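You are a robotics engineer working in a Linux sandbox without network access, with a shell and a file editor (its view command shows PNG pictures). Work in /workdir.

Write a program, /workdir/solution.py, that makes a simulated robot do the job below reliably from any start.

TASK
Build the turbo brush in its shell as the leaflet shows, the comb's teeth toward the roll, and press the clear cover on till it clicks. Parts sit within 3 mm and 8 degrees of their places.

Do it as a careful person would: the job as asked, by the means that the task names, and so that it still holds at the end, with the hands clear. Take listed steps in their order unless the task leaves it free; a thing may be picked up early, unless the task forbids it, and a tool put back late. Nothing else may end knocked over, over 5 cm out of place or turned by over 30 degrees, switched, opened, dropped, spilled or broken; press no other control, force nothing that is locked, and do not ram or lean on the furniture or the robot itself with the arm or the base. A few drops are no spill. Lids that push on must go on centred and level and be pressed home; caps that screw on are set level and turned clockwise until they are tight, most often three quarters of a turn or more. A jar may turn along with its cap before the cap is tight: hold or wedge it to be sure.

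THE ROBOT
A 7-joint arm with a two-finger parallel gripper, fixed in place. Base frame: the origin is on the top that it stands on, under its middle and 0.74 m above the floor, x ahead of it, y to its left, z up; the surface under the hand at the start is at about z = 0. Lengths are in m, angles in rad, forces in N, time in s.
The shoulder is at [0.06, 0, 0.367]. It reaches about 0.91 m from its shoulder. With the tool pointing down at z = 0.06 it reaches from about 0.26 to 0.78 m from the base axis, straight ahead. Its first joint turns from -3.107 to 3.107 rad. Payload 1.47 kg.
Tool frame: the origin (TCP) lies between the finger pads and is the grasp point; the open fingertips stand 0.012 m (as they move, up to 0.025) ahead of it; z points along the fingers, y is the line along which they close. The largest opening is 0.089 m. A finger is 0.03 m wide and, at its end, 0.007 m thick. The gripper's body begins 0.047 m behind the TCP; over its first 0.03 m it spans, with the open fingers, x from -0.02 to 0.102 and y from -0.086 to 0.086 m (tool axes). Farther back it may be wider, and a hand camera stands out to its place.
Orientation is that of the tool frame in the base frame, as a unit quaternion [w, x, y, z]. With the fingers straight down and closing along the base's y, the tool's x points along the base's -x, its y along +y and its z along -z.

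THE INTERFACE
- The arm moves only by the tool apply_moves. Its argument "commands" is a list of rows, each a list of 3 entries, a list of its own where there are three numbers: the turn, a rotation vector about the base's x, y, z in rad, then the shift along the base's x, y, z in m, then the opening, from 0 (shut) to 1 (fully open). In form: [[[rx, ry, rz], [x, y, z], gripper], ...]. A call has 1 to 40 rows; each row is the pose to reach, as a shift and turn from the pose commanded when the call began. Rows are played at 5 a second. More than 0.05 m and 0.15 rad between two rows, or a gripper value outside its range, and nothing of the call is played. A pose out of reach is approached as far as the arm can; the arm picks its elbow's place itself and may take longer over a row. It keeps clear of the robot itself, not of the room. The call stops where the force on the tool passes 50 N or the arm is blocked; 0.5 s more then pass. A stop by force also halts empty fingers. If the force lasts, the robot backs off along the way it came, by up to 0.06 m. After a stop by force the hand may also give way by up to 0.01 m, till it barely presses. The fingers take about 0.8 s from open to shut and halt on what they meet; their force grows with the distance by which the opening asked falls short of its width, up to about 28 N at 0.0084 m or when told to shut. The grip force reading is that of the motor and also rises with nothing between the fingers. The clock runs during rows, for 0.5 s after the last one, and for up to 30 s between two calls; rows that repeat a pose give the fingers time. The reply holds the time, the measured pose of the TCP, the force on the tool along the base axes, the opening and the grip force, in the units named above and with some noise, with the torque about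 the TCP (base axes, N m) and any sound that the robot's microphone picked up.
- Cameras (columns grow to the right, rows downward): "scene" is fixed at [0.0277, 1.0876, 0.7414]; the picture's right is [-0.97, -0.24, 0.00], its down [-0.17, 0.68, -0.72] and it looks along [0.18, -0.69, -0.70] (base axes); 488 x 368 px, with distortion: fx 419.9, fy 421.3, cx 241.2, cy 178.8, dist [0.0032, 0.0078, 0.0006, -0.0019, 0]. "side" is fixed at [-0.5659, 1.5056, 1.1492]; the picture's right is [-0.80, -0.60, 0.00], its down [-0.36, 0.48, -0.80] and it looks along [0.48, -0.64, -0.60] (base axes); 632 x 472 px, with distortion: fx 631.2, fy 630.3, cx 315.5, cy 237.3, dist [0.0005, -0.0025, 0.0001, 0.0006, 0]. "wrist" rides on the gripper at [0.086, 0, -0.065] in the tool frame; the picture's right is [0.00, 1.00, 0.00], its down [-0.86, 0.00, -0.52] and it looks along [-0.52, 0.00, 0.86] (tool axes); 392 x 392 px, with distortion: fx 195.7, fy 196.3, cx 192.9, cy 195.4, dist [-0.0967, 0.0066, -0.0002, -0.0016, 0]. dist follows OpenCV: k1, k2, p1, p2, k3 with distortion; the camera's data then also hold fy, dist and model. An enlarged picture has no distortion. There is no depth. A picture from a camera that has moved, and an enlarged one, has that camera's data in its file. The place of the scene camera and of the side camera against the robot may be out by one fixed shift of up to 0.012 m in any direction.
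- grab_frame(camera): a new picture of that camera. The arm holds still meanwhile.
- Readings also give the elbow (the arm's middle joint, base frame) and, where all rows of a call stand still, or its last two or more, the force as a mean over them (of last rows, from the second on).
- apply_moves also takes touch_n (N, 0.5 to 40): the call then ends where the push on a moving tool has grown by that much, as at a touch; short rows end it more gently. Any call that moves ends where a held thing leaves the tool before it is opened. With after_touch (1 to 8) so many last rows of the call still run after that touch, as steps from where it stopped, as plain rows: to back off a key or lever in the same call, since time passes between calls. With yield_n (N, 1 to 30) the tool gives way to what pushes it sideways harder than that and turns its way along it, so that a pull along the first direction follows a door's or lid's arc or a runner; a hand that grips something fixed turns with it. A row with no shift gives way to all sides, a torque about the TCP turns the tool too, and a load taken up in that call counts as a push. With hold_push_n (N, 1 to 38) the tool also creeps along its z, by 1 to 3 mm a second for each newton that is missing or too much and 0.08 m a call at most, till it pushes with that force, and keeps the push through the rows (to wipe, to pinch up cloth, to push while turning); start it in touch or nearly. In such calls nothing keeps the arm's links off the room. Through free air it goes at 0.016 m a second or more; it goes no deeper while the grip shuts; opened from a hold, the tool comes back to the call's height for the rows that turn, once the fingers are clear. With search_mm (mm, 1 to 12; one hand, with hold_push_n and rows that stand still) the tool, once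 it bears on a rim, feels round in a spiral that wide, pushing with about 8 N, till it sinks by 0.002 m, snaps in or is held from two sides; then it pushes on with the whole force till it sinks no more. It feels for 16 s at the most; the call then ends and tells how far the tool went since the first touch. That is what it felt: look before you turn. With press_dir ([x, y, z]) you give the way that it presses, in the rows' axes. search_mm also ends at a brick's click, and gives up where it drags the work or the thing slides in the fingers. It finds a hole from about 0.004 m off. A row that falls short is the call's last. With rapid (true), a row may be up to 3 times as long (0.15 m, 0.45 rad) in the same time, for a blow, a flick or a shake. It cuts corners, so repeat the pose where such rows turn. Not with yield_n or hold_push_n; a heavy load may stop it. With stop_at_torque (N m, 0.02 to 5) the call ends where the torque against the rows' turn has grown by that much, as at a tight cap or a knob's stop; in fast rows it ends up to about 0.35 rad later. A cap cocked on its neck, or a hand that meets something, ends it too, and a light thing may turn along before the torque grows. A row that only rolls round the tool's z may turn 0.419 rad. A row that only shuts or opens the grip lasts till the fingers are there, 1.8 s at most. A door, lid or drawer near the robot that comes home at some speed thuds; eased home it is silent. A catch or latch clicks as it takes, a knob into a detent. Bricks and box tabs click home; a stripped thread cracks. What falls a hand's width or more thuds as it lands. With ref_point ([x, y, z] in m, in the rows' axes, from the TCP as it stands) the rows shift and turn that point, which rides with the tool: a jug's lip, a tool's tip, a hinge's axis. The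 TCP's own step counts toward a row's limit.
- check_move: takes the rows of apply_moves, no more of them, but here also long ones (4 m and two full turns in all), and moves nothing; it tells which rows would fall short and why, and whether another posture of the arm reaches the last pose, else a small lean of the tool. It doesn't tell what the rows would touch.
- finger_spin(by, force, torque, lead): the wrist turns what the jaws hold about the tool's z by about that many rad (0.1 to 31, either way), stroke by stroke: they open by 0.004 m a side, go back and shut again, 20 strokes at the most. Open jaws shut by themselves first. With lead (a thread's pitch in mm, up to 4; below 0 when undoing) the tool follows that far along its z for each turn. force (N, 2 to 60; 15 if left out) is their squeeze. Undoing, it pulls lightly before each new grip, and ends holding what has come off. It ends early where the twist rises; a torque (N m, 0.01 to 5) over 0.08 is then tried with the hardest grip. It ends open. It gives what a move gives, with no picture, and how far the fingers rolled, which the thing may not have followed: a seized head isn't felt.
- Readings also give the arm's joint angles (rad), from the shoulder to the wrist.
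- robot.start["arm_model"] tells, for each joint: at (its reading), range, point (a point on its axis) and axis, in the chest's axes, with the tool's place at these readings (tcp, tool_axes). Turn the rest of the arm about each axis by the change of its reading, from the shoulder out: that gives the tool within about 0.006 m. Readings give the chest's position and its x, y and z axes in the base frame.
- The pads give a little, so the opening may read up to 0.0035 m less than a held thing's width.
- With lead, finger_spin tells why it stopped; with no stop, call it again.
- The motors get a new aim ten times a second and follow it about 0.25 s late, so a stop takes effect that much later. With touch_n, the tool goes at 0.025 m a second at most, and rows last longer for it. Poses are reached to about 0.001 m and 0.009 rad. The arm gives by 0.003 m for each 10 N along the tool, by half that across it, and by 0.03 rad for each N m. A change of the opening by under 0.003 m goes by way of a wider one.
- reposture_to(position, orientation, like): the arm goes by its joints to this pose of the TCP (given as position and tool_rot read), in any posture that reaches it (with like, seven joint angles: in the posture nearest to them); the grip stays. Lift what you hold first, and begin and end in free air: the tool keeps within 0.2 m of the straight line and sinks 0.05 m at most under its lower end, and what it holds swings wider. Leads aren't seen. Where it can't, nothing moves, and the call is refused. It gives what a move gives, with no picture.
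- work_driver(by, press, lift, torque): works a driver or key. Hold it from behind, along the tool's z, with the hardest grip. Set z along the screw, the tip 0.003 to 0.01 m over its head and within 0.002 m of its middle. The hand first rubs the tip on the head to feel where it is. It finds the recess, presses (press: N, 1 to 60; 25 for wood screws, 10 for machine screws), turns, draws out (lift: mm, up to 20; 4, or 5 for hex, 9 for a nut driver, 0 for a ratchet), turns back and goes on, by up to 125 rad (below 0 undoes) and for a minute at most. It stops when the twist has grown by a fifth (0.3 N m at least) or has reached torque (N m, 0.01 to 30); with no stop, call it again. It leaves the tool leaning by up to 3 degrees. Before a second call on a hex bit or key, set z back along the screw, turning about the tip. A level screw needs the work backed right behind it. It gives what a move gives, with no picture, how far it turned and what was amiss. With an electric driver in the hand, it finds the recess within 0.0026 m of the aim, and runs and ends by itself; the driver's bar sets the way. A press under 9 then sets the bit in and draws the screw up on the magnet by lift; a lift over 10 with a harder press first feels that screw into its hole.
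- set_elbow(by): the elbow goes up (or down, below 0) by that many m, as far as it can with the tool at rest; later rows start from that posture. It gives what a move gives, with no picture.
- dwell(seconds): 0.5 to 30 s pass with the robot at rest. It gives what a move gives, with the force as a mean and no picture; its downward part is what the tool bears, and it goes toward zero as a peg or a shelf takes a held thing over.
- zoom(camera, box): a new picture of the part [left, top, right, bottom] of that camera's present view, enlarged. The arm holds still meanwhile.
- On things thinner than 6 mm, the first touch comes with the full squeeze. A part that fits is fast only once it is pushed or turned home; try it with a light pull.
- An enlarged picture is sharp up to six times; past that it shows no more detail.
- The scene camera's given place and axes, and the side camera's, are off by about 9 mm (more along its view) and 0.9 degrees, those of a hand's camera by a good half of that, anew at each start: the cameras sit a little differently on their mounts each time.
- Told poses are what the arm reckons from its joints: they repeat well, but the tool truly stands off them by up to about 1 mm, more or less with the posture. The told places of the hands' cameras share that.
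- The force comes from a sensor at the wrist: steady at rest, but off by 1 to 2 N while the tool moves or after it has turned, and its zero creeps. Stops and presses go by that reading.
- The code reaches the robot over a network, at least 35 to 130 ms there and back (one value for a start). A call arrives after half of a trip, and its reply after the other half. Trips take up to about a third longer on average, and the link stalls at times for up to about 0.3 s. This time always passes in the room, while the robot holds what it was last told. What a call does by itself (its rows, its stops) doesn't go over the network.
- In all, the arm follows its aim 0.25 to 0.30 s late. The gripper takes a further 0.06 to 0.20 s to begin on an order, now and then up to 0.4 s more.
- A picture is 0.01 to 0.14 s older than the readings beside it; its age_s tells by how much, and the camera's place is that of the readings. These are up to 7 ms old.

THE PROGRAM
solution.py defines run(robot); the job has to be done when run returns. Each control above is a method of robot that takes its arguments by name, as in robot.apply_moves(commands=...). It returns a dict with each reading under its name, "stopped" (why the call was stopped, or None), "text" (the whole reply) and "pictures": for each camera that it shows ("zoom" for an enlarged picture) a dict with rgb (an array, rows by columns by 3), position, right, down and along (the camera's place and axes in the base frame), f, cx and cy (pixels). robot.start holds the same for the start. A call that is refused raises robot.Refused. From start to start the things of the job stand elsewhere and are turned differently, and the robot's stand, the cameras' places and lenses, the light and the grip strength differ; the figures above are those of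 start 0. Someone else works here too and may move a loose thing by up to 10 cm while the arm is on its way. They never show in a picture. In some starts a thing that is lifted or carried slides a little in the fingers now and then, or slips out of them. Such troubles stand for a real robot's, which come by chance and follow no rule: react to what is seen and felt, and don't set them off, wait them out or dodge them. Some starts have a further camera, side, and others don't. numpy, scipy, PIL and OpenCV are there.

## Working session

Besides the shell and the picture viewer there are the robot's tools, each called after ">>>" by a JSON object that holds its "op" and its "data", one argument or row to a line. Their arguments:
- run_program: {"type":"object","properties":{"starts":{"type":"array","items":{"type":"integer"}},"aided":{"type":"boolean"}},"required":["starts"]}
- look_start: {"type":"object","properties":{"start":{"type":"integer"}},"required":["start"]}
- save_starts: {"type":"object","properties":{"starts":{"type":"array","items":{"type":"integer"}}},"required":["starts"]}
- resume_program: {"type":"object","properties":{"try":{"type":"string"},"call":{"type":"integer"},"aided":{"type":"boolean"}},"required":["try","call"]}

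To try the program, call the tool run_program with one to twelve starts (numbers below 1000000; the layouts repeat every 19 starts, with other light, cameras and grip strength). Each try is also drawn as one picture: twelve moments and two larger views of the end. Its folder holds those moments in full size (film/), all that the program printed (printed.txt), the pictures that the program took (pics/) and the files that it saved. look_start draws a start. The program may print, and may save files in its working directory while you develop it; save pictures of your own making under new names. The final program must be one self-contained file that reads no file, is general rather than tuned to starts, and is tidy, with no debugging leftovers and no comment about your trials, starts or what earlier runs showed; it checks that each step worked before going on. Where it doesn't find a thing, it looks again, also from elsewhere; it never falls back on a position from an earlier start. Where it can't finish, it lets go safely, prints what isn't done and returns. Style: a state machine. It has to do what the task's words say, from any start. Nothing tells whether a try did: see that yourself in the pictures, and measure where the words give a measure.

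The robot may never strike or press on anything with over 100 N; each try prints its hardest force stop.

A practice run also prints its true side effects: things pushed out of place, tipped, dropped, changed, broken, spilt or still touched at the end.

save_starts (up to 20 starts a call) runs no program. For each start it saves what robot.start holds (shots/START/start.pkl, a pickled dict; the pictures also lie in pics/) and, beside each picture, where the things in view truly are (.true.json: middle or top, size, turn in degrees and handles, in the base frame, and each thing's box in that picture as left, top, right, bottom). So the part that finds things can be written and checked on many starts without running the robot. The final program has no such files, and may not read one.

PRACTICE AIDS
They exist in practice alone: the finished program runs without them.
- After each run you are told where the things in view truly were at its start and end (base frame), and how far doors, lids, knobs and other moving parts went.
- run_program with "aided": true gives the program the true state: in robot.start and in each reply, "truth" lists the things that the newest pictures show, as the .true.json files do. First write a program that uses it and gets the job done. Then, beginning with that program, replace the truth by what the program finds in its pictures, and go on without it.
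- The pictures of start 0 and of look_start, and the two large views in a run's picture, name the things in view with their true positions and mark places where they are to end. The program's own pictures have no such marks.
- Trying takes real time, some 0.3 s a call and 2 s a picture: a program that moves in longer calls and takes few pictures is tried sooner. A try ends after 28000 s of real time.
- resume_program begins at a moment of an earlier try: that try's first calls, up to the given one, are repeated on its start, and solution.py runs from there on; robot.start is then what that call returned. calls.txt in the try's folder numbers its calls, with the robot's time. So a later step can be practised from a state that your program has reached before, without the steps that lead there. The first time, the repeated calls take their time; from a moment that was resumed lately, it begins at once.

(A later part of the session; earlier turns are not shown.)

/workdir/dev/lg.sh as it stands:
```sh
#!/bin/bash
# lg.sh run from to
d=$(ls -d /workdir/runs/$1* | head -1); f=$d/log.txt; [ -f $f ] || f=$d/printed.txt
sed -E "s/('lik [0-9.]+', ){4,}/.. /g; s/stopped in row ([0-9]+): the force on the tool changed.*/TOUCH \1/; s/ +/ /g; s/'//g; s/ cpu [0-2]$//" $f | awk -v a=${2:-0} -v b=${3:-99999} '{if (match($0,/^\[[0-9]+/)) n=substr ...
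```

>>> {"op": "run_program", "data": {
  "starts": [5,3,6,8,9,11,12,13,15,16,17],
  "aided": true
}}

```text
start 5: the program ran to its end; ended at 651 s after 427 calls; force stops 0; side effects: none; picture: runs/027_start5/film.png
truly, at the start (base frame, m): red comb middle [0.142, -0.337, 0.024], turned -120.0 degrees; bearing block middle [0.238, -0.252, 0.013], turned 14.0 degrees; bearing block middle [0.311, -0.26, 0.013], turned 24.0 degrees; small brush roll middle [0.2, 0.112, 0.034], turned -81.0 degrees; green turbine middle [0.279, 0.126, 0.034], turned -81.0 degrees; orange gear middle [0.361, 0.183, 0.034], turned -81.0 degrees; hose neck middle [0.465, 0.187, 0.019], turned 121.0 degrees; clear turbo brush cover middle [0.319, -0.4, 0.029], turned 90.0 degrees; comb board middle [0.116, -0.322, 0.011], turned -120.0 degrees; turbo brush shell middle [0.258, -0.105, 0.026], turned -90.0 degrees; white cone deck middle [0.382, -0.56, 0.01], turned -90.0 degrees; turbo brush leaflet middle [0.586, -0.105, 0.133], turned -90.0 degrees; orange dust skirt middle [0.242, -0.62, 0.014], turned -90.0 degrees
truly, at the end (base frame, m): red comb middle [0.19, -0.105, 0.028], turned -90.0 degrees; bearing block middle [0.211, -0.174, 0.026], turned -90.0 degrees; bearing block middle [0.212, -0.038, 0.026], turned -90.0 degrees; small brush roll middle [0.211, -0.105, 0.028], turned -90.0 degrees; green turbine middle [0.268, -0.089, 0.036], turned -90.0 degrees; orange gear middle [0.241, -0.049, 0.036], turned -90.0 degrees; hose neck middle [0.33, -0.105, 0.035], turned 90.0 degrees; clear turbo brush cover middle [0.244, -0.105, 0.05], turned -90.0 degrees; turbo brush shell middle [0.258, -0.105, 0.026], turned -90.0 degrees; axle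 board middle [0.293, 0.127, 0.019], turned -81.0 degrees; comb board middle [0.116, -0.322, 0.011], turned -120.0 degrees; turbo brush leaflet middle [0.586, -0.105, 0.133], turned -90.0 degrees
[427] The brush is built and its cover is on.

start 3: the program ran to its end; ended at 1013 s after 747 calls; force stops 0; side effects: none; picture: runs/027_start3/film.png
truly, at the start (base frame, m): red comb middle [0.737, 0.133, 0.024], turned 9.0 degrees; bearing block middle [0.742, 0.197, 0.013], turned -153.0 degrees; bearing block middle [0.541, 0.331, 0.013], turned -119.0 degrees; small brush roll middle [0.294, 0.195, 0.034], turned -2.0 degrees; green turbine middle [0.296, 0.275, 0.034], turned -2.0 degrees; orange gear middle [0.255, 0.366, 0.034], turned -2.0 degrees; hose neck middle [0.379, 0.312, 0.028], turned -179.0 degrees; clear turbo brush cover middle [0.819, 0.329, 0.029], turned -2.0 degrees; turbo brush shell middle [0.555, 0.208, 0.026], turned 0.0 degrees; axle board middle [0.298, 0.289, 0.019], turned -2.0 degrees; comb board middle [0.741, 0.104, 0.011], turned 9.0 degrees; turbo brush leaflet middle [0.555, 0.536, 0.133], turned 0.0 degrees
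truly, at the end (base frame, m): red comb middle [0.555, 0.141, 0.028], turned 1.0 degrees; bearing block middle [0.487, 0.161, 0.026], turned -180.0 degrees; bearing block middle [0.623, 0.163, 0.026], turned -179.0 degrees; small brush roll middle [0.555, 0.162, 0.028], turned 0.0 degrees; green turbine middle [0.538, 0.219, 0.036], turned 1.0 degrees; orange gear middle [0.498, 0.191, 0.036], turned -179.0 degrees; hose neck middle [0.554, 0.281, 0.035], turned 1.0 degrees; clear turbo brush cover middle [0.555, 0.194, 0.05], turned 1.0 degrees; turbo brush shell middle [0.555, 0.208, 0.026], turned 1.0 degrees; comb board middle [0.741, 0.104, 0.011], turned 9.0 degrees; axle board middle [0.298, 0.29, 0.019], turned -2.0 degrees; turbo brush leaflet middle [0.555, 0.536, 0.133], turned 0.0 degrees
[79] PICK: the hand fell short (stopped in row 7: the held thing left the tool; the commanded p
[183] CARRY: there is no free way for the arm
[203] CARRY: there is no free way for the arm
[223] CARRY: there is no free way for the arm
[244] CARRY: there is no free way for the arm
[264] CARRY: there is no free way for the arm
[285] CARRY: there is no free way for the arm
[670] PICK: the hand fell short (stopped in row 8: the force on the tool changed by as much as w
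[690] PICK: the hand fell short (stopped in row 8: the force on the tool changed by as much as w
[747] The brush is built and its cover is on.

start 6: the program ran to its end; ended at 648 s after 442 calls; force stops 0; side effects: none; picture: runs/027_start6/film.png
truly, at the start (base frame, m): red comb middle [0.128, -0.313, 0.024], turned -109.0 degrees; bearing block middle [0.243, -0.241, 0.013], turned 32.0 degrees; bearing block middle [0.28, -0.26, 0.013], turned 134.0 degrees; small brush roll middle [0.225, 0.144, 0.034], turned -87.0 degrees; green turbine middle [0.305, 0.149, 0.034], turned -87.0 degrees; orange gear middle [0.393, 0.197, 0.034], turned -87.0 degrees; hose neck middle [0.453, 0.0, 0.019], turned -73.0 degrees; clear turbo brush cover middle [0.365, -0.41, 0.029], turned 179.0 degrees; comb board middle [0.099, -0.303, 0.011], turned -109.0 degrees; white cone deck middle [0.382, -0.56, 0.01], turned -90.0 degrees; orange dust skirt middle [0.242, -0.62, 0.014], turned -90.0 degrees; turbo brush shell middle [0.258, -0.105, 0.026], turned -90.0 degrees; mesh shroud middle [0.377, -0.71, 0.025], turned -90.0 degrees; grey dust tube middle [0.212, -0.74, 0.034], turned -90.0 degrees
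truly, at the end (base frame, m): red comb middle [0.191, -0.105, 0.028], turned -90.0 degrees; bearing block middle [0.212, -0.038, 0.026], turned 90.0 degrees; bearing block middle [0.212, -0.173, 0.026], turned 90.0 degrees; small brush roll middle [0.212, -0.106, 0.028], turned -90.0 degrees; green turbine middle [0.269, -0.089, 0.036], turned -90.0 degrees; orange gear middle [0.242, -0.049, 0.036], turned 90.0 degrees; hose neck middle [0.331, -0.105, 0.035], turned 90.0 degrees; clear turbo brush cover middle [0.244, -0.105, 0.05], turned -90.0 degrees; turbo brush shell middle [0.258, -0.105, 0.026], turned -90.0 degrees; comb board middle [0.099, -0.303, 0.011], turned -109.0 degrees; axle board middle [0.319, 0.149, 0.019], turned -87.0 degrees; turbo brush leaflet middle [0.586, -0.105, 0.133], turned -90.0 degrees
[168] CARRY: the comb has slipped out
[170] SURVEY: the arm was stopped on its way (the held thing left the tool; the commanded pose i
[442] The brush is built and its cover is on.

start 8: the program ran to its end; ended at 725 s after 523 calls; force stops 0; side effects: none; picture: runs/027_start8/film.png
truly, at the start (base frame, m): red comb middle [0.246, -0.257, 0.024], turned 180.0 degrees; bearing block middle [0.305, -0.11, 0.013], turned -16.0 degrees; bearing block middle [0.408, -0.406, 0.013], turned -75.0 degrees; small brush roll middle [0.719, -0.232, 0.034], turned 178.0 degrees; green turbine middle [0.718, -0.312, 0.034], turned 178.0 degrees; orange gear middle [0.758, -0.403, 0.034], turned 178.0 degrees; hose neck middle [0.479, -0.409, 0.019], turned 69.0 degrees; clear turbo brush cover middle [0.247, -0.386, 0.029], turned 178.0 degrees; comb board middle [0.246, -0.227, 0.011], turned 180.0 degrees; white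 cone deck middle [0.04, -0.382, 0.01], turned -180.0 degrees; orange dust skirt middle [-0.02, -0.242, 0.014], turned -180.0 degrees; turbo brush shell middle [0.495, -0.258, 0.026], turned -180.0 degrees; turbo brush leaflet middle [0.491, -0.58, 0.133], turned -180.0 degrees; mesh shroud middle [-0.11, -0.377, 0.025], turned -180.0 degrees
truly, at the end (base frame, m): red comb middle [0.495, -0.192, 0.028], turned 180.0 degrees; bearing block middle [0.428, -0.212, 0.026], turned 180.0 degrees; bearing block middle [0.563, -0.212, 0.026], turned 180.0 degrees; small brush roll middle [0.495, -0.212, 0.028], turned 180.0 degrees; green turbine middle [0.512, -0.27, 0.036], turned 180.0 degrees; orange gear middle [0.552, -0.242, 0.036], turned 0.0 degrees; hose neck middle [0.495, -0.332, 0.035], turned 180.0 degrees; clear turbo brush cover middle [0.495, -0.244, 0.05], turned 180.0 degrees; turbo brush shell middle [0.495, -0.258, 0.026], turned 180.0 degrees; axle board middle [0.716, -0.328, 0.019], turned 178.0 degrees; comb board middle [0.246, -0.228, 0.011], turned -180.0 degrees; turbo brush leaflet middle [0.491, -0.58, 0.133], turned -180.0 degrees
[158] PICK: the fingers did not close on the comb as they should
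[375] PICK: the hand fell short (stopped in row 2: the held thing left the tool; the commanded p
[523] The brush is built and its cover is on.

start 9: the program ran to its end; ended at 540 s after 394 calls; force stops 0; side effects: none; picture: runs/027_start9/film.png
truly, at the start (base frame, m): red comb middle [0.716, 0.236, 0.024], turned 5.0 degrees; bearing block middle [0.376, 0.292, 0.013], turned 2.0 degrees; bearing block middle [0.421, 0.377, 0.013], turned 24.0 degrees; small brush roll middle [0.255, 0.145, 0.034], turned -3.0 degrees; green turbine middle [0.258, 0.225, 0.034], turned -3.0 degrees; orange gear middle [0.219, 0.317, 0.034], turned -3.0 degrees; hose neck middle [0.244, 0.431, 0.019], turned 50.0 degrees; clear turbo brush cover middle [0.801, 0.384, 0.029], turned -92.0 degrees; turbo brush shell middle [0.505, 0.208, 0.026], turned 0.0 degrees; axle board middle [0.26, 0.239, 0.019], turned -3.0 degrees
truly, at the end (base frame, m): red comb middle [0.506, 0.14, 0.028], turned 0.0 degrees; bearing block middle [0.437, 0.161, 0.026], turned 0.0 degrees; bearing block middle [0.574, 0.161, 0.026], turned 180.0 degrees; small brush roll middle [0.505, 0.161, 0.028], turned 0.0 degrees; green turbine middle [0.49, 0.219, 0.036], turned 0.0 degrees; orange gear middle [0.449, 0.191, 0.036], turned -180.0 degrees; hose neck middle [0.505, 0.28, 0.035], turned 0.0 degrees; clear turbo brush cover middle [0.506, 0.193, 0.05], turned 0.0 degrees; turbo brush shell middle [0.506, 0.207, 0.026], turned 0.0 degrees; comb board middle [0.718, 0.206, 0.011], turned 5.0 degrees; axle board middle [0.26, 0.239, 0.019], turned -3.0 degrees; turbo brush leaflet middle [0.505, 0.535, 0.133], turned 0.0 degrees
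[394] The brush is built and its cover is on.

start 11: the program ran to its end; ended at 610 s after 441 calls; force stops 0; side effects: none; picture: runs/027_start11/film.png
truly, at the start (base frame, m): red comb middle [0.709, 0.067, 0.024], turned 25.0 degrees; bearing block middle [0.846, 0.18, 0.013], turned 35.0 degrees; bearing block middle [0.74, 0.164, 0.013], turned 73.0 degrees; small brush roll middle [0.289, 0.145, 0.034], turned 0.0 degrees; green turbine middle [0.288, 0.225, 0.034], turned 0.0 degrees; orange gear middle [0.244, 0.315, 0.034], turned 0.0 degrees; hose neck middle [0.564, 0.309, 0.019], turned -40.0 degrees; clear turbo brush cover middle [0.778, 0.286, 0.029], turned -4.0 degrees; turbo brush shell middle [0.505, 0.158, 0.026], turned 0.0 degrees
truly, at the end (base frame, m): red comb middle [0.506, 0.091, 0.028], turned 0.0 degrees; bearing block middle [0.574, 0.112, 0.026], turned 180.0 degrees; bearing block middle [0.438, 0.112, 0.026], turned 180.0 degrees; small brush roll middle [0.505, 0.111, 0.028], turned 0.0 degrees; green turbine middle [0.489, 0.17, 0.036], turned 0.0 degrees; orange gear middle [0.449, 0.143, 0.036], turned 0.0 degrees; hose neck middle [0.506, 0.231, 0.035], turned 0.0 degrees; clear turbo brush cover middle [0.506, 0.144, 0.05], turned 0.0 degrees; turbo brush shell middle [0.506, 0.158, 0.026], turned 0.0 degrees; axle board middle [0.289, 0.239, 0.019], turned 0.0 degrees; comb board middle [0.721, 0.04, 0.011], turned 25.0 degrees; turbo brush leaflet middle [0.505, 0.485, 0.133], turned 0.0 degrees
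solution.py:1791: RuntimeWarning: invalid value encountered in arccos
  m = self.move; extra = f'cost {m.cost:.1f} w {m.grip.width:.1f}{" rough" * m.grip.rough} seat {self.to_seat} grip {untwist(m.grip.pose)[:3]} lean {np.degrees(np.arccos(-m.pick.tool[2,2])):.0f} {np.degrees(np.arccos(-m.site.stance(m.grip.shut).tool[2,2])):.0f} to {_rel(m.site.pose)[:3].round()}'
[140] CARRY: there is no free way for the arm
[160] CARRY: there is no free way for the arm
[441] The brush is built and its cover is on.

start 12: the program ran to its end; ended at 768 s after 531 calls; force stops 0; side effects: none; picture: runs/027_start12/film.png
truly, at the start (base frame, m): red comb middle [0.229, -0.46, 0.024], turned -93.0 degrees; bearing block middle [0.13, -0.137, 0.013], turned 6.0 degrees; bearing block middle [0.286, -0.417, 0.013], turned 95.0 degrees; small brush roll middle [0.212, 0.047, 0.034], turned -98.0 degrees; green turbine middle [0.292, 0.038, 0.034], turned -98.0 degrees; orange gear middle [0.386, 0.069, 0.034], turned -98.0 degrees; hose neck middle [0.472, 0.07, 0.023], turned -128.0 degrees; clear turbo brush cover middle [0.378, -0.426, 0.029], turned -91.0 degrees; turbo brush leaflet middle [0.568, -0.243, 0.133], turned -91.0 degrees; turbo brush shell middle [0.258, -0.205, 0.026], turned -90.0 degrees; comb board middle [0.199, -0.458, 0.011], turned -93.0 degrees; white cone deck middle [0.382, -0.66, 0.01], turned -90.0 degrees
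truly, at the end (base frame, m): red comb middle [0.192, -0.206, 0.028], turned -90.0 degrees; bearing block middle [0.213, -0.273, 0.026], turned -90.0 degrees; bearing block middle [0.212, -0.137, 0.026], turned 90.0 degrees; small brush roll middle [0.212, -0.205, 0.028], turned -90.0 degrees; green turbine middle [0.269, -0.188, 0.036], turned -90.0 degrees; orange gear middle [0.242, -0.149, 0.036], turned -90.0 degrees; hose neck middle [0.331, -0.204, 0.035], turned -90.0 degrees; clear turbo brush cover middle [0.244, -0.205, 0.05], turned -90.0 degrees; turbo brush shell middle [0.258, -0.205, 0.026], turned -90.0 degrees; axle board middle [0.306, 0.034, 0.019], turned -98.0 degrees; turbo brush leaflet middle [0.568, -0.243, 0.133], turned -91.0 degrees; comb board middle [0.199, -0.458, 0.011], turned -93.0 degrees
[392] CARRY: there is no free way for the arm
[413] CARRY: there is no free way for the arm
[531] The brush is built and its cover is on.

start 13: the program ran to its end; ended at 766 s after 578 calls; force stops 0; side effects: none; picture: runs/027_start13/film.png
truly, at the start (base frame, m): red comb middle [0.693, 0.166, 0.024], turned -8.0 degrees; bearing block middle [0.526, 0.087, 0.013], turned -74.0 degrees; bearing block middle [0.67, 0.232, 0.013], turned 73.0 degrees; small brush roll middle [0.268, 0.231, 0.034], turned 6.0 degrees; green turbine middle [0.258, 0.311, 0.034], turned 6.0 degrees; orange gear middle [0.205, 0.396, 0.034], turned 6.0 degrees; hose neck middle [0.416, 0.39, 0.019], turned -45.0 degrees; clear turbo brush cover middle [0.738, 0.362, 0.029], turned 7.0 degrees
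truly, at the end (base frame, m): red comb middle [0.505, 0.191, 0.028], turned 0.0 degrees; bearing block middle [0.438, 0.212, 0.026], turned 0.0 degrees; bearing block middle [0.573, 0.212, 0.026], turned 0.0 degrees; small brush roll middle [0.506, 0.211, 0.028], turned 0.0 degrees; green turbine middle [0.49, 0.27, 0.036], turned 0.0 degrees; orange gear middle [0.449, 0.243, 0.036], turned 1.0 degrees; hose neck middle [0.505, 0.331, 0.035], turned 0.0 degrees; clear turbo brush cover middle [0.505, 0.244, 0.05], turned 0.0 degrees; turbo brush shell middle [0.505, 0.258, 0.026], turned 0.0 degrees; comb board middle [0.689, 0.136, 0.011], turned -8.0 degrees; axle board middle [0.258, 0.325, 0.019], turned 6.0 degrees; turbo brush leaflet middle [0.505, 0.585, 0.133], turned 0.0 degrees
[84] CARRY: the arm was stopped on its way (the held thing left the tool; the commanded pose is
[221] CARRY: the comb has slipped out
[223] SURVEY: the arm was stopped on its way (the held thing left the tool; the commanded pose i
[273] PICK: the hand fell short (stopped in row 7: the force on the tool changed by as much as w
[293] PICK: the hand fell short (stopped in row 7: the force on the tool changed by as much as w
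[313] PICK: the hand fell short (stopped in row 5: the force on the tool changed by as much as w
[578] The brush is built and its cover is on.

start 15: the program ran to its end; ended at 585 s after 400 calls; force stops 0; side effects: none; picture: runs/027_start15/film.png
truly, at the start (base frame, m): red comb middle [0.135, -0.431, 0.024], turned -106.0 degrees; bearing block middle [0.428, -0.238, 0.013], turned -140.0 degrees; bearing block middle [0.097, -0.298, 0.013], turned -29.0 degrees; small brush roll middle [0.2, 0.003, 0.034], turned -88.0 degrees; green turbine middle [0.28, 0.007, 0.034], turned -88.0 degrees; orange gear middle [0.369, 0.053, 0.034], turned -88.0 degrees; hose neck middle [0.429, 0.145, 0.019], turned -70.0 degrees; clear turbo brush cover middle [0.298, -0.459, 0.029], turned -111.0 degrees; turbo brush shell middle [0.258, -0.205, 0.026], turned -90.0 degrees; turbo brush leaflet middle [0.569, -0.144, 0.133], turned -92.0 degrees; axle board middle [0.295, 0.005, 0.019], turned -88.0 degrees; comb board middle [0.107, -0.423, 0.011], turned -106.0 degrees
truly, at the end (base frame, m): red comb middle [0.191, -0.205, 0.028], turned -89.0 degrees; bearing block middle [0.212, -0.273, 0.026], turned -90.0 degrees; bearing block middle [0.212, -0.137, 0.026], turned 90.0 degrees; small brush roll middle [0.212, -0.205, 0.028], turned -90.0 degrees; green turbine middle [0.27, -0.189, 0.036], turned -90.0 degrees; orange gear middle [0.242, -0.149, 0.036], turned -90.0 degrees; hose neck middle [0.331, -0.205, 0.035], turned -90.0 degrees; clear turbo brush cover middle [0.244, -0.205, 0.05], turned -90.0 degrees; turbo brush shell middle [0.258, -0.205, 0.026], turned -90.0 degrees; axle board middle [0.295, 0.005, 0.019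], turned -88.0 degrees; comb board middle [0.106, -0.423, 0.011], turned -106.0 degrees; turbo brush leaflet middle [0.569, -0.144, 0.133], turned -92.0 degrees
solution.py:1791: RuntimeWarning: invalid value encountered in arccos
  m = self.move; extra = f'cost {m.cost:.1f} w {m.grip.width:.1f}{" rough" * m.grip.rough} seat {self.to_seat} grip {untwist(m.grip.pose)[:3]} lean {np.degrees(np.arccos(-m.pick.tool[2,2])):.0f} {np.degrees(np.arccos(-m.site.stance(m.grip.shut).tool[2,2])):.0f} to {_rel(m.site.pose)[:3].round()}'
[400] The brush is built and its cover is on.

start 16: the program ran to its end; ended at 713 s after 461 calls; force stops 0; side effects: none; picture: runs/027_start16/film.png
truly, at the start (base frame, m): red comb middle [0.383, 0.023, 0.024], turned -134.0 degrees; bearing block middle [0.386, 0.124, 0.022], turned -98.0 degrees; bearing block middle [0.626, 0.251, 0.013], turned -86.0 degrees; small brush roll middle [0.629, 0.437, 0.034], turned -136.0 degrees; green turbine middle [0.686, 0.381, 0.034], turned -136.0 degrees; orange gear middle [0.78, 0.346, 0.034], turned -136.0 degrees; hose neck middle [0.643, 0.044, 0.019], turned 126.0 degrees; clear turbo brush cover middle [0.472, -0.074, 0.029], turned -138.0 degrees; comb board middle [0.362, 0.044, 0.011], turned -134.0 degrees; turbo brush shell middle [0.532, 0.168, 0.026], turned -135.0 degrees; turbo brush leaflet middle [0.756, -0.056, 0.133], turned -134.0 degrees
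truly, at the end (base frame, m): red comb middle [0.486, 0.215, 0.028], turned -135.0 degrees; bearing block middle [0.452, 0.152, 0.026], turned -135.0 degrees; bearing block middle [0.548, 0.248, 0.026], turned -135.0 degrees; small brush roll middle [0.5, 0.2, 0.028], turned -135.0 degrees; green turbine middle [0.553, 0.172, 0.036], turned -135.0 degrees; orange gear middle [0.562, 0.219, 0.036], turned -135.0 degrees; hose neck middle [0.584, 0.117, 0.035], turned -135.0 degrees; clear turbo brush cover middle [0.523, 0.177, 0.05], turned -135.0 degrees; turbo brush shell middle [0.533, 0.168, 0.026], turned -135.0 degrees; comb board middle [0.362, 0.044, 0.011], turned -134.0 degrees; axle board middle [0.695, 0.369, 0.019], turned -136.0 degrees; turbo brush leaflet middle [0.756, -0.056, 0.133], turned -134.0 degrees
[239] PICK: the hand fell short (out of reach)
[461] The brush is built and its cover is on.

start 17: the program ran to its end; ended at 719 s after 487 calls; force stops 0; side effects: none; picture: runs/027_start17/film.png
truly, at the start (base frame, m): red comb middle [0.155, -0.364, 0.024], turned -121.0 degrees; bearing block middle [0.313, -0.227, 0.013], turned -67.0 degrees; bearing block middle [0.251, -0.244, 0.013], turned -27.0 degrees; small brush roll middle [0.208, 0.106, 0.034], turned -89.0 degrees; green turbine middle [0.288, 0.109, 0.034], turned -89.0 degrees; orange gear middle [0.378, 0.153, 0.034], turned -89.0 degrees; hose neck middle [0.436, 0.259, 0.019], turned -3.0 degrees; clear turbo brush cover middle [0.324, -0.372, 0.029], turned -105.0 degrees; turbo brush leaflet middle [0.583, -0.167, 0.133], turned -89.0 degrees; turbo brush shell middle [0.258, -0.105, 0.026], turned -90.0 degrees; axle board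 middle [0.303, 0.107, 0.019], turned -89.0 degrees
truly, at the end (base frame, m): red comb middle [0.191, -0.105, 0.028], turned -90.0 degrees; bearing block middle [0.211, -0.173, 0.026], turned -90.0 degrees; bearing block middle [0.211, -0.037, 0.026], turned 90.0 degrees; small brush roll middle [0.211, -0.105, 0.028], turned -90.0 degrees; green turbine middle [0.268, -0.089, 0.036], turned -90.0 degrees; orange gear middle [0.242, -0.049, 0.036], turned 90.0 degrees; hose neck middle [0.33, -0.105, 0.035], turned -90.0 degrees; clear turbo brush cover middle [0.244, -0.105, 0.05], turned -90.0 degrees; turbo brush shell middle [0.258, -0.105, 0.026], turned -90.0 degrees; axle board middle [0.303, 0.107, 0.019], turned -89.0 degrees; comb board middle [0.129, -0.348, 0.011], turned -121.0 degrees; turbo brush leaflet middle [0.583, -0.167, 0.133], turned -89.0 degrees
[301] PICK: the hand fell short (stopped in row 2: the force on the tool changed by as much as w
[487] The brush is built and its cover is on.
```

```bash
cd /workdir/dev; cat > lq.sh <<'EOF'
#!/bin/bash
# quiet log
W=${W:-220} /workdir/dev/lg.sh "$@" | grep -v "apply {touch_n: 5.0}.*[0-9] $\|LET_GO.*LOOK\|apply {} " | sed 's/drift [^]]*\] [0-9.]*,* *//g; s/ it found no way there; nothing moved//; s/ r[0-9]*\]/]/'
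EOF
chmod +x lq.sh; ./lq.sh 027_start3 160 330; echo; ./lq.sh 027_start3 650 747
```

```text
[167 t232] PICK earing block gap 16.0 [edge 0.82, edge 0.82] -> CARRY
[171 t234] refused reposture_to
[173 t238] refused reposture_to
[175 t239] refused reposture_to
[177 t240] refused reposture_to
[179 t244] refused reposture_to
[181 t245] refused reposture_to
[183 t246] refused reposture_to
[183 t246] !! CARRY: there is no free way for the arm [hand 0.73 [-0.2 0.6 0.3 -0. -0.2 -0.3], gap 16.0]
[184 t247] RECOVER earing block -> CARRY
[187 t248] refused reposture_to
[189 t250] refused reposture_to
[191 t250] refused reposture_to
[193 t254] refused reposture_to
[195 t255] refused reposture_to
[197 t256] refused reposture_to
[199 t260] refused reposture_to
[201 t261] refused reposture_to
[203 t262] refused reposture_to
[203 t262] !! CARRY: there is no free way for the arm [hand 0.75 [ 0.1 0.1 -0. 0.1 -0.3 0. ], gap 16.0]
[204 t263] RECOVER earing block -> CARRY
[207 t264] refused reposture_to
[209 t265] refused reposture_to
[211 t266] refused reposture_to
[213 t270] refused reposture_to
[215 t271] refused reposture_to
[217 t272] refused reposture_to
[219 t275] refused reposture_to
[221 t276] refused reposture_to
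[223 t277] refused reposture_to
[223 t277] !! CARRY: there is no free way for the arm [hand 0.76 [ 0.1 0.1 -0. 0.2 -0.2 0.1], gap 16.0]
[224 t278] RECOVER earing block -> CARRY
[227 t280] refused reposture_to
[229 t281] refused reposture_to
[231 t282] refused reposture_to
[233 t286] refused reposture_to
[235 t287] refused reposture_to
[237 t288] refused reposture_to
[240 t291] refused reposture_to
[242 t292] refused reposture_to
[244 t293] refused reposture_to
[244 t293] !! CARRY: there is no free way for the arm [hand 0.75 [ 0. 0. -0. 0.1 -0.1 0.1], gap 16.0]
[245 t294] RECOVER earing block -> CARRY
[248 t296] refused reposture_to
[250 t297] refused reposture_to
[252 t298] refused reposture_to
[254 t303] refused reposture_to
[256 t304] refused reposture_to
[258 t305] refused reposture_to
[260 t309] refused reposture_to
[262 t310] refused reposture_to
[264 t311] refused reposture_to
[264 t311] !! CARRY: there is no free way for the arm [hand 0.74 [-0.2 0. 0.3 -0. -1. 0.1], gap 16.0]
[265 t312] RECOVER earing block -> CARRY
[268 t313] refused reposture_to
[270 t315] refused reposture_to
[272 t316] refused reposture_to
[275 t321] refused reposture_to
[277 t322] refused reposture_to
[279 t323] refused reposture_to
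[281 t328] refused reposture_to
[283 t329] refused reposture_to
[285 t330] refused reposture_to
[285 t330] !! CARRY: there is no free way for the arm [hand 0.74 [-0. -0. 0.2 0. -0.6 0.1], gap 16.0]
[287 t331] apply {touch_n: 3} [ -13.22 -341.37 33.96] F [-0.1 0.1 -0.2] T [-0.01 -0. 0. ] 16.0 TOUCH 36
[288 t353] RECOVER earing block -> RECOVER
[290 t359] RECOVER earing block -> SURVEY
[323 t378] SURVEY earing block block [ 17. -349. 4.] block [-14. 123. 0.] comb [182. -76. 10.] roll [-260. -14. 34.] gear [-299. 159. 35.] rbine [-259. 67. 34.] neck [-176. 104. 29.] cover [264. 121. -1.] boards [ar
[323 t378] LOOK earing block [ 16.84 -348.94 4.49 -101.18 41.92 102.04] off seat [304.4 97.7] -> REVIEW
[323 t378] REVIEW earing block [304.4 97.7]- [187.7 61.8]- [181.3 9.2]- [262. 2.4]- [299.4 2.5]- [249.2 2.4]- [179. 177.3]- -> LOOK
[329 t415] LOOK earing block [ 16.98 -350.16 3.94 -101.64 40.83 101.71] off seat [305.7 97.9] [loc 0.80] -> PLAN

[652 t868] REVIEW cover [0.7 0.5]+ [0.6 0.1]+ [0.6 0.3]+ [0.4 0.1]+ [0.6 0.2]+ [0.7 0.2]+ [0.4 0.3]+ [.. lik 0.76] -> LOOK
[658 t880] LOOK cover [264.13 121.52 0.95 0.53 -0.36 -1.63] off seat [297.3 1.8] [loc 0.76] -> PLAN
[664 t880] PLAN cover cost 2.1 w 41.0 seat True grip [-9.44 -3.4 68.35] lean 30 30 to [ 0. -14. 21.] -> PICK
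[670 t889] apply {touch_n: 5.0} [253.78 116.94 70.89] F [ 0.7 -0.3 0.8] T [-0. 0.01 -0.02] 51.7 TOUCH 8
[670 t892] !! PICK: the hand fell short (TOUCH 8
[672 t895] RECOVER cover -> LOOK
[678 t908] LOOK cover [264.65 121.68 0.86 0.31 -0.47 -1.77] off seat [297.8 1.9] [loc 0.74] -> PLAN cpu 3
[684 t908] PLAN cover cost 2.1 w 41.0 seat True grip [-9.44 -3.4 68.35] lean 31 30 to [ 0. -14. 21.] -> PICK
[690 t922] apply {touch_n: 5.0} [255.28 114.54 70.89] F [-0.1 0.6 1.1] T [ 0.04 -0.01 -0. ] 51.9 TOUCH 8
[690 t924] !! PICK: the hand fell short (TOUCH 8
[692 t928] RECOVER cover -> LOOK
[698 t938] LOOK cover [264.87 121.78 1.01 0.4 -0.5 -1.75] off seat [298. 1.9] [loc 0.75] -> PLAN cpu 3
[704 t938] PLAN cover cost 2.9 w 41.0 seat True grip [-10.69 -3.4 70.52] lean 31 30 to [ 0. -14. 21.] -> PICK
[713 t956] PICK cover gap 40.0 [edge 0.58, edge 0.58] -> CARRY
[717 t963] CARRY cover [hand 0.63 [-0.2 0.4 1.1 -0.6 0.5 -0.4]] -> SET_DOWN
[721 t966] apply {touch_n: 3} [-10.49 -17.68 101.67] F [0.1 0.2 0.1] T [ 0.08 -0.02 -0. ] 40.0 TOUCH 9
[722 t970] SET_DOWN cover [hand 0.68 [-0.3 -0.1 0.2 -0. 0.1 0.3], ] -> SET_DOWN
[726 t973] apply {touch_n: 3} [-10.49 -19.68 101.87] F [ 0.2 0.1 -1. ] T [-0.01 0.04 -0.01] 40.0 TOUCH 8
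[727 t976] SET_DOWN cover [hand 0.68 [ 0. 0.1 -0.1 0. 0.3 0.1], ] -> SET_DOWN
[731 t979] apply {touch_n: 3} [-10.99 -17.28 105.07] F [ 0.2 0.1 -0.7] T [-0.01 0.04 0.01] 37.9 TOUCH 8
[732 t983] SET_DOWN cover [hand 0.68 [-0. -0.1 0.1 -0. 0.2 0.1], ] -> SET_DOWN
[736 t986] apply {touch_n: 3} [-13.19 -17.88 97.97] F [-0.4 -0.5 1.4] T [ 0.05 -0.08 0.01] 37.9 
[736 t989] SET_DOWN cover [hand 0.71 [-0.1 -0.1 3.8 -0.8 -2.3 -0.1], ] -> PRESS
[737 t989] apply {hold_push_n: 15} [-13.49 -18.78 96.57] F [-6.29 -4.6 13.8 ] T [0.16 0.05 0.06] 37.9 [heard: snap]
[737 t992] PRESS cover -> LET_GO
[746 t1004] LOOK cover [ -1. -13.84 20.84 0.14 1.4 0.51] off seat [0.3 1.5] [loc 0.72] -> PARK cpu 5
[747 t1013] PARK -> DONE
[747 t1013] !! The brush is built and its cover is on. 
```

```bash
cd /workdir/dev; ./lq.sh 027_start6 150 260; echo; ./lq.sh 027_start13 205 370
```

```text
[150 t216] LOOK comb [ 207.42 -132.68 8.84 -0.1 -0.08 -18.64] off seat [217.6 18.6] [loc 0.79] -> PLAN
[156 t216] PLAN comb cost 4.2 w 3.0 seat True grip [39.04 0. 46.04] lean 20 20 to [ 0. -69. 13.] -> PICK cpu 18
[165 t250] PICK comb gap 3.5 [edge 0.79, edge 0.79] -> CARRY
[168 t253] !! CARRY: the comb has slipped out [hand 0.68 [-0.4 0.3 0.2 -0.9 0.6 0.5], gap 0.0]
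[169 t254] RECOVER comb -> SURVEY
[170 t254] repos {} [ 39.2 -69.28 130.76] F [0. 0. 0.1] T [-0.01 -0.03 0. ] 0.0 the held thing left the tool; the commanded pose is now the measured o 
[170 t255] !! SURVEY: the arm was stopped on its way (the held thing left the tool; the commanded pose is now the measured one) [gap 0.0]
[170 t255] RECOVER comb -> SURVEY
[202 t272] SURVEY comb comb [ -1. -68. 13.] roll [-249. -33. 34.] gear [-303. 135. 34.] rbine [-254. 47. 33.] neck [-105. 195. 20.] cover [306. 107. -0.] boards [array([ 207., -133.]), array([-253., 61.])] [sea 0.71
[208 t309] LOOK comb [ -0.05 -69.51 13.18 -4.96 0.02 -0.08] off seat [0.8 5. ] [loc 0.84] -> LOOK
[208 t309] LOOK brush roll [-249.01 -33.17 33.76 -0.02 0.06 2.7 ] off seat [249.4 2.7] -> REVIEW
[218 t321] REVIEW brush roll [0.7 0.5]+ [0.7 0.5]+ [0.8 4.5]+ [249.4 2.7]- [288.9 3.7]- [240.6 2.8]- [161.9 163.8]- [lik 0.83, 
[225 t330] LOOK brush roll [-248.66 -33.28 34.37 -0.02 -0.09 2.74] off seat [249.1 2.7] [loc 0.76] -> PLAN
[231 t330] PLAN brush roll cost 2.7 w 32.0 seat True grip [-0. 0. 19.65] lean 20 40 to [ 0. -46. 35.] -> PICK cpu 45
[240 t374] PICK brush roll gap 32.1 [edge 0.70, edge 0.70] -> CARRY
[246 t382] CARRY brush roll [hand 0.71 [ 0.6 0.1 -0.3 -0. 0.2 -0. ]] -> SET_DOWN
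[250 t385] apply {touch_n: 3} [ 0.62 -29.53 57.87] F [-0.5 -0.1 -0.1] T [-0.04 -0.1 0.03] 32.1 TOUCH 10
[251 t389] SET_DOWN brush roll [hand 0.69 [ 0.3 0. 3.9 -0. 1.1 0.2], ] -> SET_DOWN
[255 t392] apply {touch_n: 3} [ -0.08 -30.73 54.28] F [-0.2 0.4 -0.1] T [ 0.03 -0.02 0.02] 32.1 
[257 t395] SET_DOWN brush roll [hand 0.69 [-0.1 -0. 0.2 -0. -0. -0. ], hand 0.69 [ 0.2 -0. -0.3 0. 0.1 0.1]] -> LET_GO

[209 t256] PLAN comb cost 0.0 w 3.0 seat True grip [-0. 0. 47.29] lean 0 0 to [ -0. -69. 13.] -> PICK
[218 t273] PICK comb gap 2.9 [edge 0.83, edge 0.83] -> CARRY
[221 t276] !! CARRY: the comb has slipped out [hand 0.75 [-0.1 0.7 -0.2 0.2 0.2 0. ], gap 0.0]
[222 t277] RECOVER comb -> SURVEY
[223 t277] repos {} [ 0.09 -68.47 132.6 ] F [-0. -0. 0.2] T [-0. -0. 0.01] 0.0 the held thing left the tool; the commanded pose is now the measured o 
[223 t278] !! SURVEY: the arm was stopped on its way (the held thing left the tool; the commanded pose is now the measured one) [gap 0.0]
[223 t278] RECOVER comb -> SURVEY
[255 t297] SURVEY comb comb [ 82. -86. 24.] roll [-237. -26. 34.] gear [-300. 138. 34.] rbine [-247. 53. 34.] neck [-89. 132. 19.] cover [233. 104. -1.] boards [array([187., -94.]), array([-247., 67.])] [sea 0.62, s
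[261 t329] LOOK comb [ 81.75 -86.07 24.41 -59.96 -11.99 20.4 ] off seat [76.6 64.5] [loc 0.88] -> PLAN cpu 3
[267 t329] PLAN comb cost 4.4 w 3.0 seat True grip [32. 0. 47.29] lean 61 0 to [ -0. -69. 13.] -> PICK
[273 t339] apply {touch_n: 5.0} [ 94.21 -29.96 51.5 ] F [0.7 0.2 0.5] T [ 0.06 -0.02 -0.04] 10.1 TOUCH 7
[273 t341] !! PICK: the hand fell short (TOUCH 7
[275 t346] RECOVER comb -> LOOK
[281 t353] LOOK comb [ 81.39 -86.23 24.07 -60.4 -11.72 20.25] off seat [76.3 64.8] [loc 0.76] -> PLAN cpu 3
[287 t353] PLAN comb cost 4.5 w 3.0 seat True grip [32. 0. 47.29] lean 61 0 to [ -0. -69. 13.] -> PICK
[293 t364] apply {touch_n: 5.0} [ 93.71 -28.96 51.2 ] F [ 0. -0.2 -0.3] T [-0.02 -0.02 0.02] 6.7 TOUCH 7
[293 t366] !! PICK: the hand fell short (TOUCH 7
[295 t371] RECOVER comb -> LOOK
[301 t378] LOOK comb [ 81.52 -86.31 24.07 -60.24 -11.91 20.16] off seat [76.4 64.6] [loc 0.84] -> PLAN
[307 t378] PLAN comb cost 4.9 w 3.0 seat True grip [28.43 0. 46.97] lean 62 10 to [ -0. -69. 13.] -> PICK
[313 t390] apply {touch_n: 5.0} [ 83.7 -24.66 56.49] F [-0. -0.2 0.8] T [ 0.02 0.04 -0.02] 6.7 TOUCH 5
[313 t391] !! PICK: the hand fell short (TOUCH 5
[315 t396] RECOVER comb -> LOOK
[321 t403] LOOK comb [ 81.19 -86.46 24.09 -60.35 -11.75 19.99] off seat [76.2 64.6] [loc 0.77] -> PLAN cpu 4
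[327 t403] PLAN comb cost 4.9 w 3.0 seat True grip [35.57 0. 46.97] lean 62 10 to [ -0. -69. 13.] -> PICK
[336 t422] PICK comb gap 2.9 [edge 0.71, edge 0.71] -> CARRY
[342 t430] CARRY comb [hand 0.70 [-0. 0.3 -0.2 0.8 -1.1 0.3]] -> SET_DOWN
[346 t432] apply {touch_n: 3} [ 33.66 -69.59 77.55] F [-0.1 0.2 -0.1] T [-0.03 -0.02 0.01] 2.9 
[347 t434] apply {touch_n: 2} [ 31.06 -69.59 78.04] F [ 1.2 -0.1 -0.4] T [ 0.02 -0.05 -0.01] 2.9 TOUCH 8
[348 t437] apply {touch_n: 3} [ 36.08 -69.07 67.05] F [ 0.9 -0.5 0. ] T [-0.03 -0.07 0.02] 2.9 
[349 t440] apply {touch_n: 3} [ 36.39 -69.06 63.15] F [ 0.1 -0.1 0.3] T [-0.02 0.01 -0.01] 2.9 TOUCH 4
[351 t442] SET_DOWN comb [hand 0.77 [-0.2 0.1 2.1 0. -3.1 -0.1], hand 0.77 [ 0.1 0.1 0. 0. -0.7 -0. ]] -> LET_GO
[360 t453] LOOK comb [ -0.64 -68.78 12.94 -0.19 0.14 -0.15] off seat [0.7 0.3] [loc 0.82] -> LOOK
[360 t453] LOOK brush roll [-236.73 -26.42 34.41 0.09 -0.42 6.18] off seat [237.6 6.2] -> REVIEW
[369 t468] REVIEW brush roll [0.6 0.8]+ [0.5 1. ]+ [0.7 0.3]+ [237.6 6.2]- [288. 6.2]- [234.3 6. ]- [108.2 44.6]- [lik 0.79, li
```

```bash
cd /workdir/dev; ./lq.sh 027_start8 140 200; ./lq.sh 027_start8 360 440; echo; ./lq.sh 027_start16 225 275; echo; ./lq.sh 027_start17 285 330; echo; ./lq.sh 027_start11 105 200 | grep -v refused; echo; ./lq.sh 027_start12 360 470 | grep -v refused; for n in 5 3 6 8 9 11 12 13 15 16 17; do echo -n "$n: "; grep refused /workdir/runs/027_start$n/log.txt | cut -d' ' -f1 | tr -d '[' | tr '\n' ' '; echo; done
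```

```text
[144 t193] LOOK comb [251.34 1.98 0.71 8.46 -0.21 0. ] off seat [260.8 8.5] [loc 0.64] -> PLAN
[150 t193] PLAN comb cost 0.2 w 3.0 seat True grip [-0. 0. 47.29] lean 8 0 to [ 0. -69. 13.] -> PICK
[158 t206] !! PICK: the fingers did not close on the comb as they should [edge 0.51, edge 0.51, gap 14.0]
[160 t211] RECOVER comb -> LOOK
[166 t217] LOOK comb [249.48 -2.47 9.93 -4.22 -0. 0.3 ] off seat [258.5 4.2] [loc 0.80] -> PLAN cpu 4
[172 t217] PLAN comb cost 0.0 w 3.0 seat True grip [-0. 0. 47.29] lean 4 0 to [ 0. -69. 13.] -> PICK
[181 t237] PICK comb gap 2.8 [edge 0.84, edge 0.84] -> CARRY
[185 t244] CARRY comb [hand 0.75 [-0.1 0.8 0.2 0.6 0.1 -0.3]] -> SET_DOWN
[189 t247] apply {touch_n: 3} [ -2.75 -68.97 73.93] F [-0.1 0.4 0.1] T [-0.06 -0.01 -0. ] 2.8 
[190 t249] apply {touch_n: 2} [ -4.95 -69.16 73.82] F [ 0.6 -0.3 -0.2] T [ 0.05 -0.04 0. ] 2.8 TOUCH 7
[191 t251] apply {touch_n: 3} [ 0.26 -68.78 67.03] F [ 0.2 -0. -0.4] T [-0.01 0. -0. ] 2.8 
[192 t253] apply {touch_n: 3} [ 0.27 -68.87 61.23] F [-0.2 0.2 0.8] T [-0.03 -0.03 -0. ] 2.8 TOUCH 5
[194 t256] SET_DOWN comb [hand 0.79 [-0. 0.1 0.2 0.1 -0.1 -0.1], hand 0.77 [-0.1 0.1 0.1 -0. -0.3 -0. ]] -> LET_GO
[360 t510] LOOK hose neck [ 16.51 151.2 19.5 1.39 2.85 -20.88] off seat [ 81.9 110.8] [loc 0.66] -> PLAN
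[366 t510] PLAN hose neck cost 0.8 w 35.0 seat True grip [-0. 0. 20.44] lean 3 0 to [ 0. 73. 36.] -> PICK
[375 t525] apply {touch_n: 12} [ 18.35 151.95 68.98] F [-0.1 0.6 0.2] T [-0.07 0. 0.01] 0.0 stopped in row 2: the held thing left the tool; the commanded pose is 
[375 t526] !! PICK: the hand fell short (stopped in row 2: the held thing left the tool; the commanded pose is now the measured one) [edge 0.71, edge 0.71, gap 0.0]
[378 t531] RECOVER hose neck -> SURVEY
[410 t550] SURVEY hose neck neck [ 14. 146. 20.] cover [249. 129. -1.] boards [array([249., -1.]), array([-222., 70.])] [sea 0.76, sea 0.63, sea 0.70, sea 0.57] -> LOOK cpu 20
[410 t550] LOOK hose neck [ 13.93 146.11 19.69 0.58 3.83 -16.45] off seat [ 76.5 106.4] -> REVIEW
[419 t582] REVIEW hose neck [0.6 1.4]+ [0.5 0.7]+ [0.4 0.3]+ [0.4 0.1]+ [0.4 0.5]+ [0.7 0.1]+ [ 76.5 106.4]- [.. lik 0.73] -
[425 t590] LOOK hose neck [ 14.75 145.44 19.51 0.45 3.05 -16.92] off seat [ 76. 106.9] [loc 0.71] -> PLAN
[431 t590] PLAN hose neck cost 0.8 w 35.0 seat True grip [-0. 0. 20.44] lean 3 0 to [ 0. 73. 36.] -> PICK
[440 t608] PICK hose neck gap 34.4 [edge 0.70, edge 0.70] -> CARRY

[227 t327] LOOK gear [-301.41 48.59 34.44 0.69 -0.08 179.44] off seat [253.5 0.7] [loc 0.74] -> PLAN
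[233 t327] PLAN gear cost 1.5 w 37.6 seat False grip [ 5.89 0. 16.18] lean 20 20 to [ -80. -210. 19.] -> PICK cpu 18
[239 t358] !! PICK: the hand fell short (out of reach) [edge 0.65, edge 0.65, gap 48.1]
[241 t362] RECOVER gear -> LOOK
[247 t374] LOOK gear [-301.2 48.48 34.4 0.49 -0.08 179.62] off seat [253.3 0.5] [loc 0.69] -> PLAN
[253 t374] PLAN gear cost 1.6 w 37.6 seat False grip [ 5.89 0. 16.18] lean 23 20 to [ -80. -210. 19.] -> PICK cpu 20
[262 t414] PICK gear gap 33.9 [edge 0.62, edge 0.62] -> CARRY
[266 t423] CARRY gear [hand 0.51 [ 0. 0.1 0.4 -0. -0.2 0.1]] -> SET_DOWN
[269 t424] apply {touch_n: 2.5} [ -84.91 -213.92 34.34] F [0.21 0.07 0.6 ] T [-0.01 0.01 0. ] 33.9 TOUCH 14
[269 t428] SET_DOWN gear [hand 0.51 [-0.2 0.1 0.1 -0. -0. 0.1]] -> LET_GO

[285 t454] LOOK turbine [-214.27 30.39 35.65 0.1 0.21 0.88] off seat [198.9 0.9] [loc 0.59, loc 0.63] -> PLAN cpu 7
[291 t454] PLAN turbine cost 0.6 w 42.9 seat True grip [22. 0. 15.67] lean 20 22 to [-16. 11. 36.] -> PICK
[301 t474] apply {touch_n: 12} [-192.17 30.75 84.15] F [ 0.02 -0.11 6.3 ] T [-0.03 -0.02 0.01] 0.0 TOUCH 2
[301 t475] !! PICK: the hand fell short (TOUCH 2
[303 t476] apply {touch_n: 15} [-189.56 30.76 87.94] F [-0.3 -0. 0.1] T [ 0. -0.05 0.01] 0.0 stopped in row 3: the held thing left the tool; the commanded pose is 
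[304 t480] RECOVER turbine -> SURVEY

[106 t148] LOOK earing block [ 340.72 23.3 0.07 0.04 0.1 -145.17] off seat [282.4 34.8] [loc 0.87] -> PLAN
[112 t148] PLAN earing block cost 1.8 w 16.0 seat True grip [-4.85 0. 41.9 ] lean 30 30 to [ 67. -46. 13.] -> PICK
[121 t171] PICK earing block gap 16.0 [edge 0.84, edge 0.84] -> CARRY
[140 t188] !! CARRY: there is no free way for the arm [hand 0.78 [-0.1 0.2 0.2 0.2 0.1 -0.1], gap 16.0]
[141 t190] RECOVER earing block -> CARRY
[160 t206] !! CARRY: there is no free way for the arm [hand 0.78 [-0.1 0. 0.1 0.1 0.2 -0.1], gap 16.0]
[161 t207] RECOVER earing block -> CARRY
[165 t215] CARRY earing block [hand 0.80 [-0.1 0. 0.1 0. 0.2 -0. ]] -> SET_DOWN
[169 t217] apply {touch_n: 3} [ 73.06 -46.1 54.94] F [-0. -0. 0.6] T [0.01 0.01 0. ] 16.0 TOUCH 12
[171 t222] SET_DOWN earing block [hand 0.80 [ 0. 0. 0.1 -0. -0.1 0. ], hand 0.74 [ 0.1 -0. 0. 0. 0.3 -0. ]] -> LET_GO
[180 t233] LOOK earing block [ 68.19 -46.4 12.82 0.33 -0.01 179.45] off seat [1. 0.6] [loc 0.85] -> LOOK
[180 t233] LOOK comb [204.6 -92.86 9.1 0.27 -0.11 25.15] off seat [205.2 25.1] -> REVIEW
[189 t246] REVIEW comb [0.7 0.7]+ [1.1 1.9]+ [205.2 25.1]- [218.4 0.2]- [268.1 1.7]- [208.6 1.6]- [99.3 39.6]- [lik 0.76, lik 0
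[195 t255] LOOK comb [204.56 -92.92 9.75 0.43 -0.13 25.18] off seat [205.2 25.2] [loc 0.79] -> PLAN

[362 t529] PLAN turbine cost 0.4 w 42.9 seat True grip [19.2 0. 16.42] lean 22 14 to [-16. 11. 36.] -> PICK
[372 t556] PICK turbine gap 42.8 [edge 0.72, edge 0.72] -> CARRY
[392 t574] !! CARRY: there is no free way for the arm [hand 0.80 [-0.4 -0.1 -0. 0. -0. -0.1], gap 42.8]
[393 t576] RECOVER turbine -> CARRY
[413 t595] !! CARRY: there is no free way for the arm [hand 0.80 [-0.2 -0. -0. 0. 0. -0.1], gap 42.8]
[414 t596] RECOVER turbine -> CARRY
[418 t603] CARRY turbine [hand 0.80 [-0.1 0. -0. 0. -0. -0. ]] -> SET_DOWN
[422 t606] apply {touch_n: 3} [ 3.97 9.1 53.87] F [ 0.3 -0.1 0.3] T [ 0.02 0.05 -0.01] 42.8 TOUCH 12
[424 t610] SET_DOWN turbine [hand 0.75 [ 0.1 0. -0. 0. 0.1 -0. ], hand 0.75 [-0. 0. -0. 0. -0.1 -0. ]] -> LET_GO
[433 t623] LOOK turbine [-16.55 10.62 35.97 -0. -0.08 -0. ] off seat [0.5 0.1] [loc 0.75] -> LOOK
[433 t623] LOOK hose neck [-274.05 214.77 21.6 -4.04 9.98 52.85] off seat [309. 38.2] -> REVIEW
[442 t636] REVIEW hose neck [0.8 1.5]+ [1. 0.6]+ [0.4 0.4]+ [1. 0.2]+ [0.9 1.3]+ [0.5 0.3]+ [309. 38.2]- [.. lik 0.71] -> LO
[448 t645] LOOK hose neck [-274.1 213.56 23.86 -4.48 10.53 51.3 ] off seat [308.4 39.8] [loc 0.74] -> PLAN cpu 3
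[454 t645] PLAN hose neck cost 0.9 w 35.0 seat True grip [-0. 0. 20.44] lean 11 0 to [-0. 73. 35.] -> PICK
[463 t664] PICK hose neck gap 34.4 [edge 0.73, edge 0.73] -> CARRY
[467 t671] CARRY hose neck [hand 0.69 [ 0.2 -0.1 -0.5 0. 0.6 -0.3]] -> SET_DOWN
5: 
3: 171 173 175 177 179 181 183 187 189 191 193 195 197 199 201 203 207 209 211 213 215 217 219 221 223 227 229 231 233 235 237 240 242 244 248 250 252 254 256 258 260 262 264 268 270 272 275 277 279 281 283 285 
6: 
8: 
9: 
11: 124 126 128 130 132 134 136 138 140 144 146 148 150 152 154 156 158 160 
12: 376 378 380 382 384 386 388 390 392 397 399 401 403 405 407 409 411 413 
13: 
15: 
16: 
17: 
```

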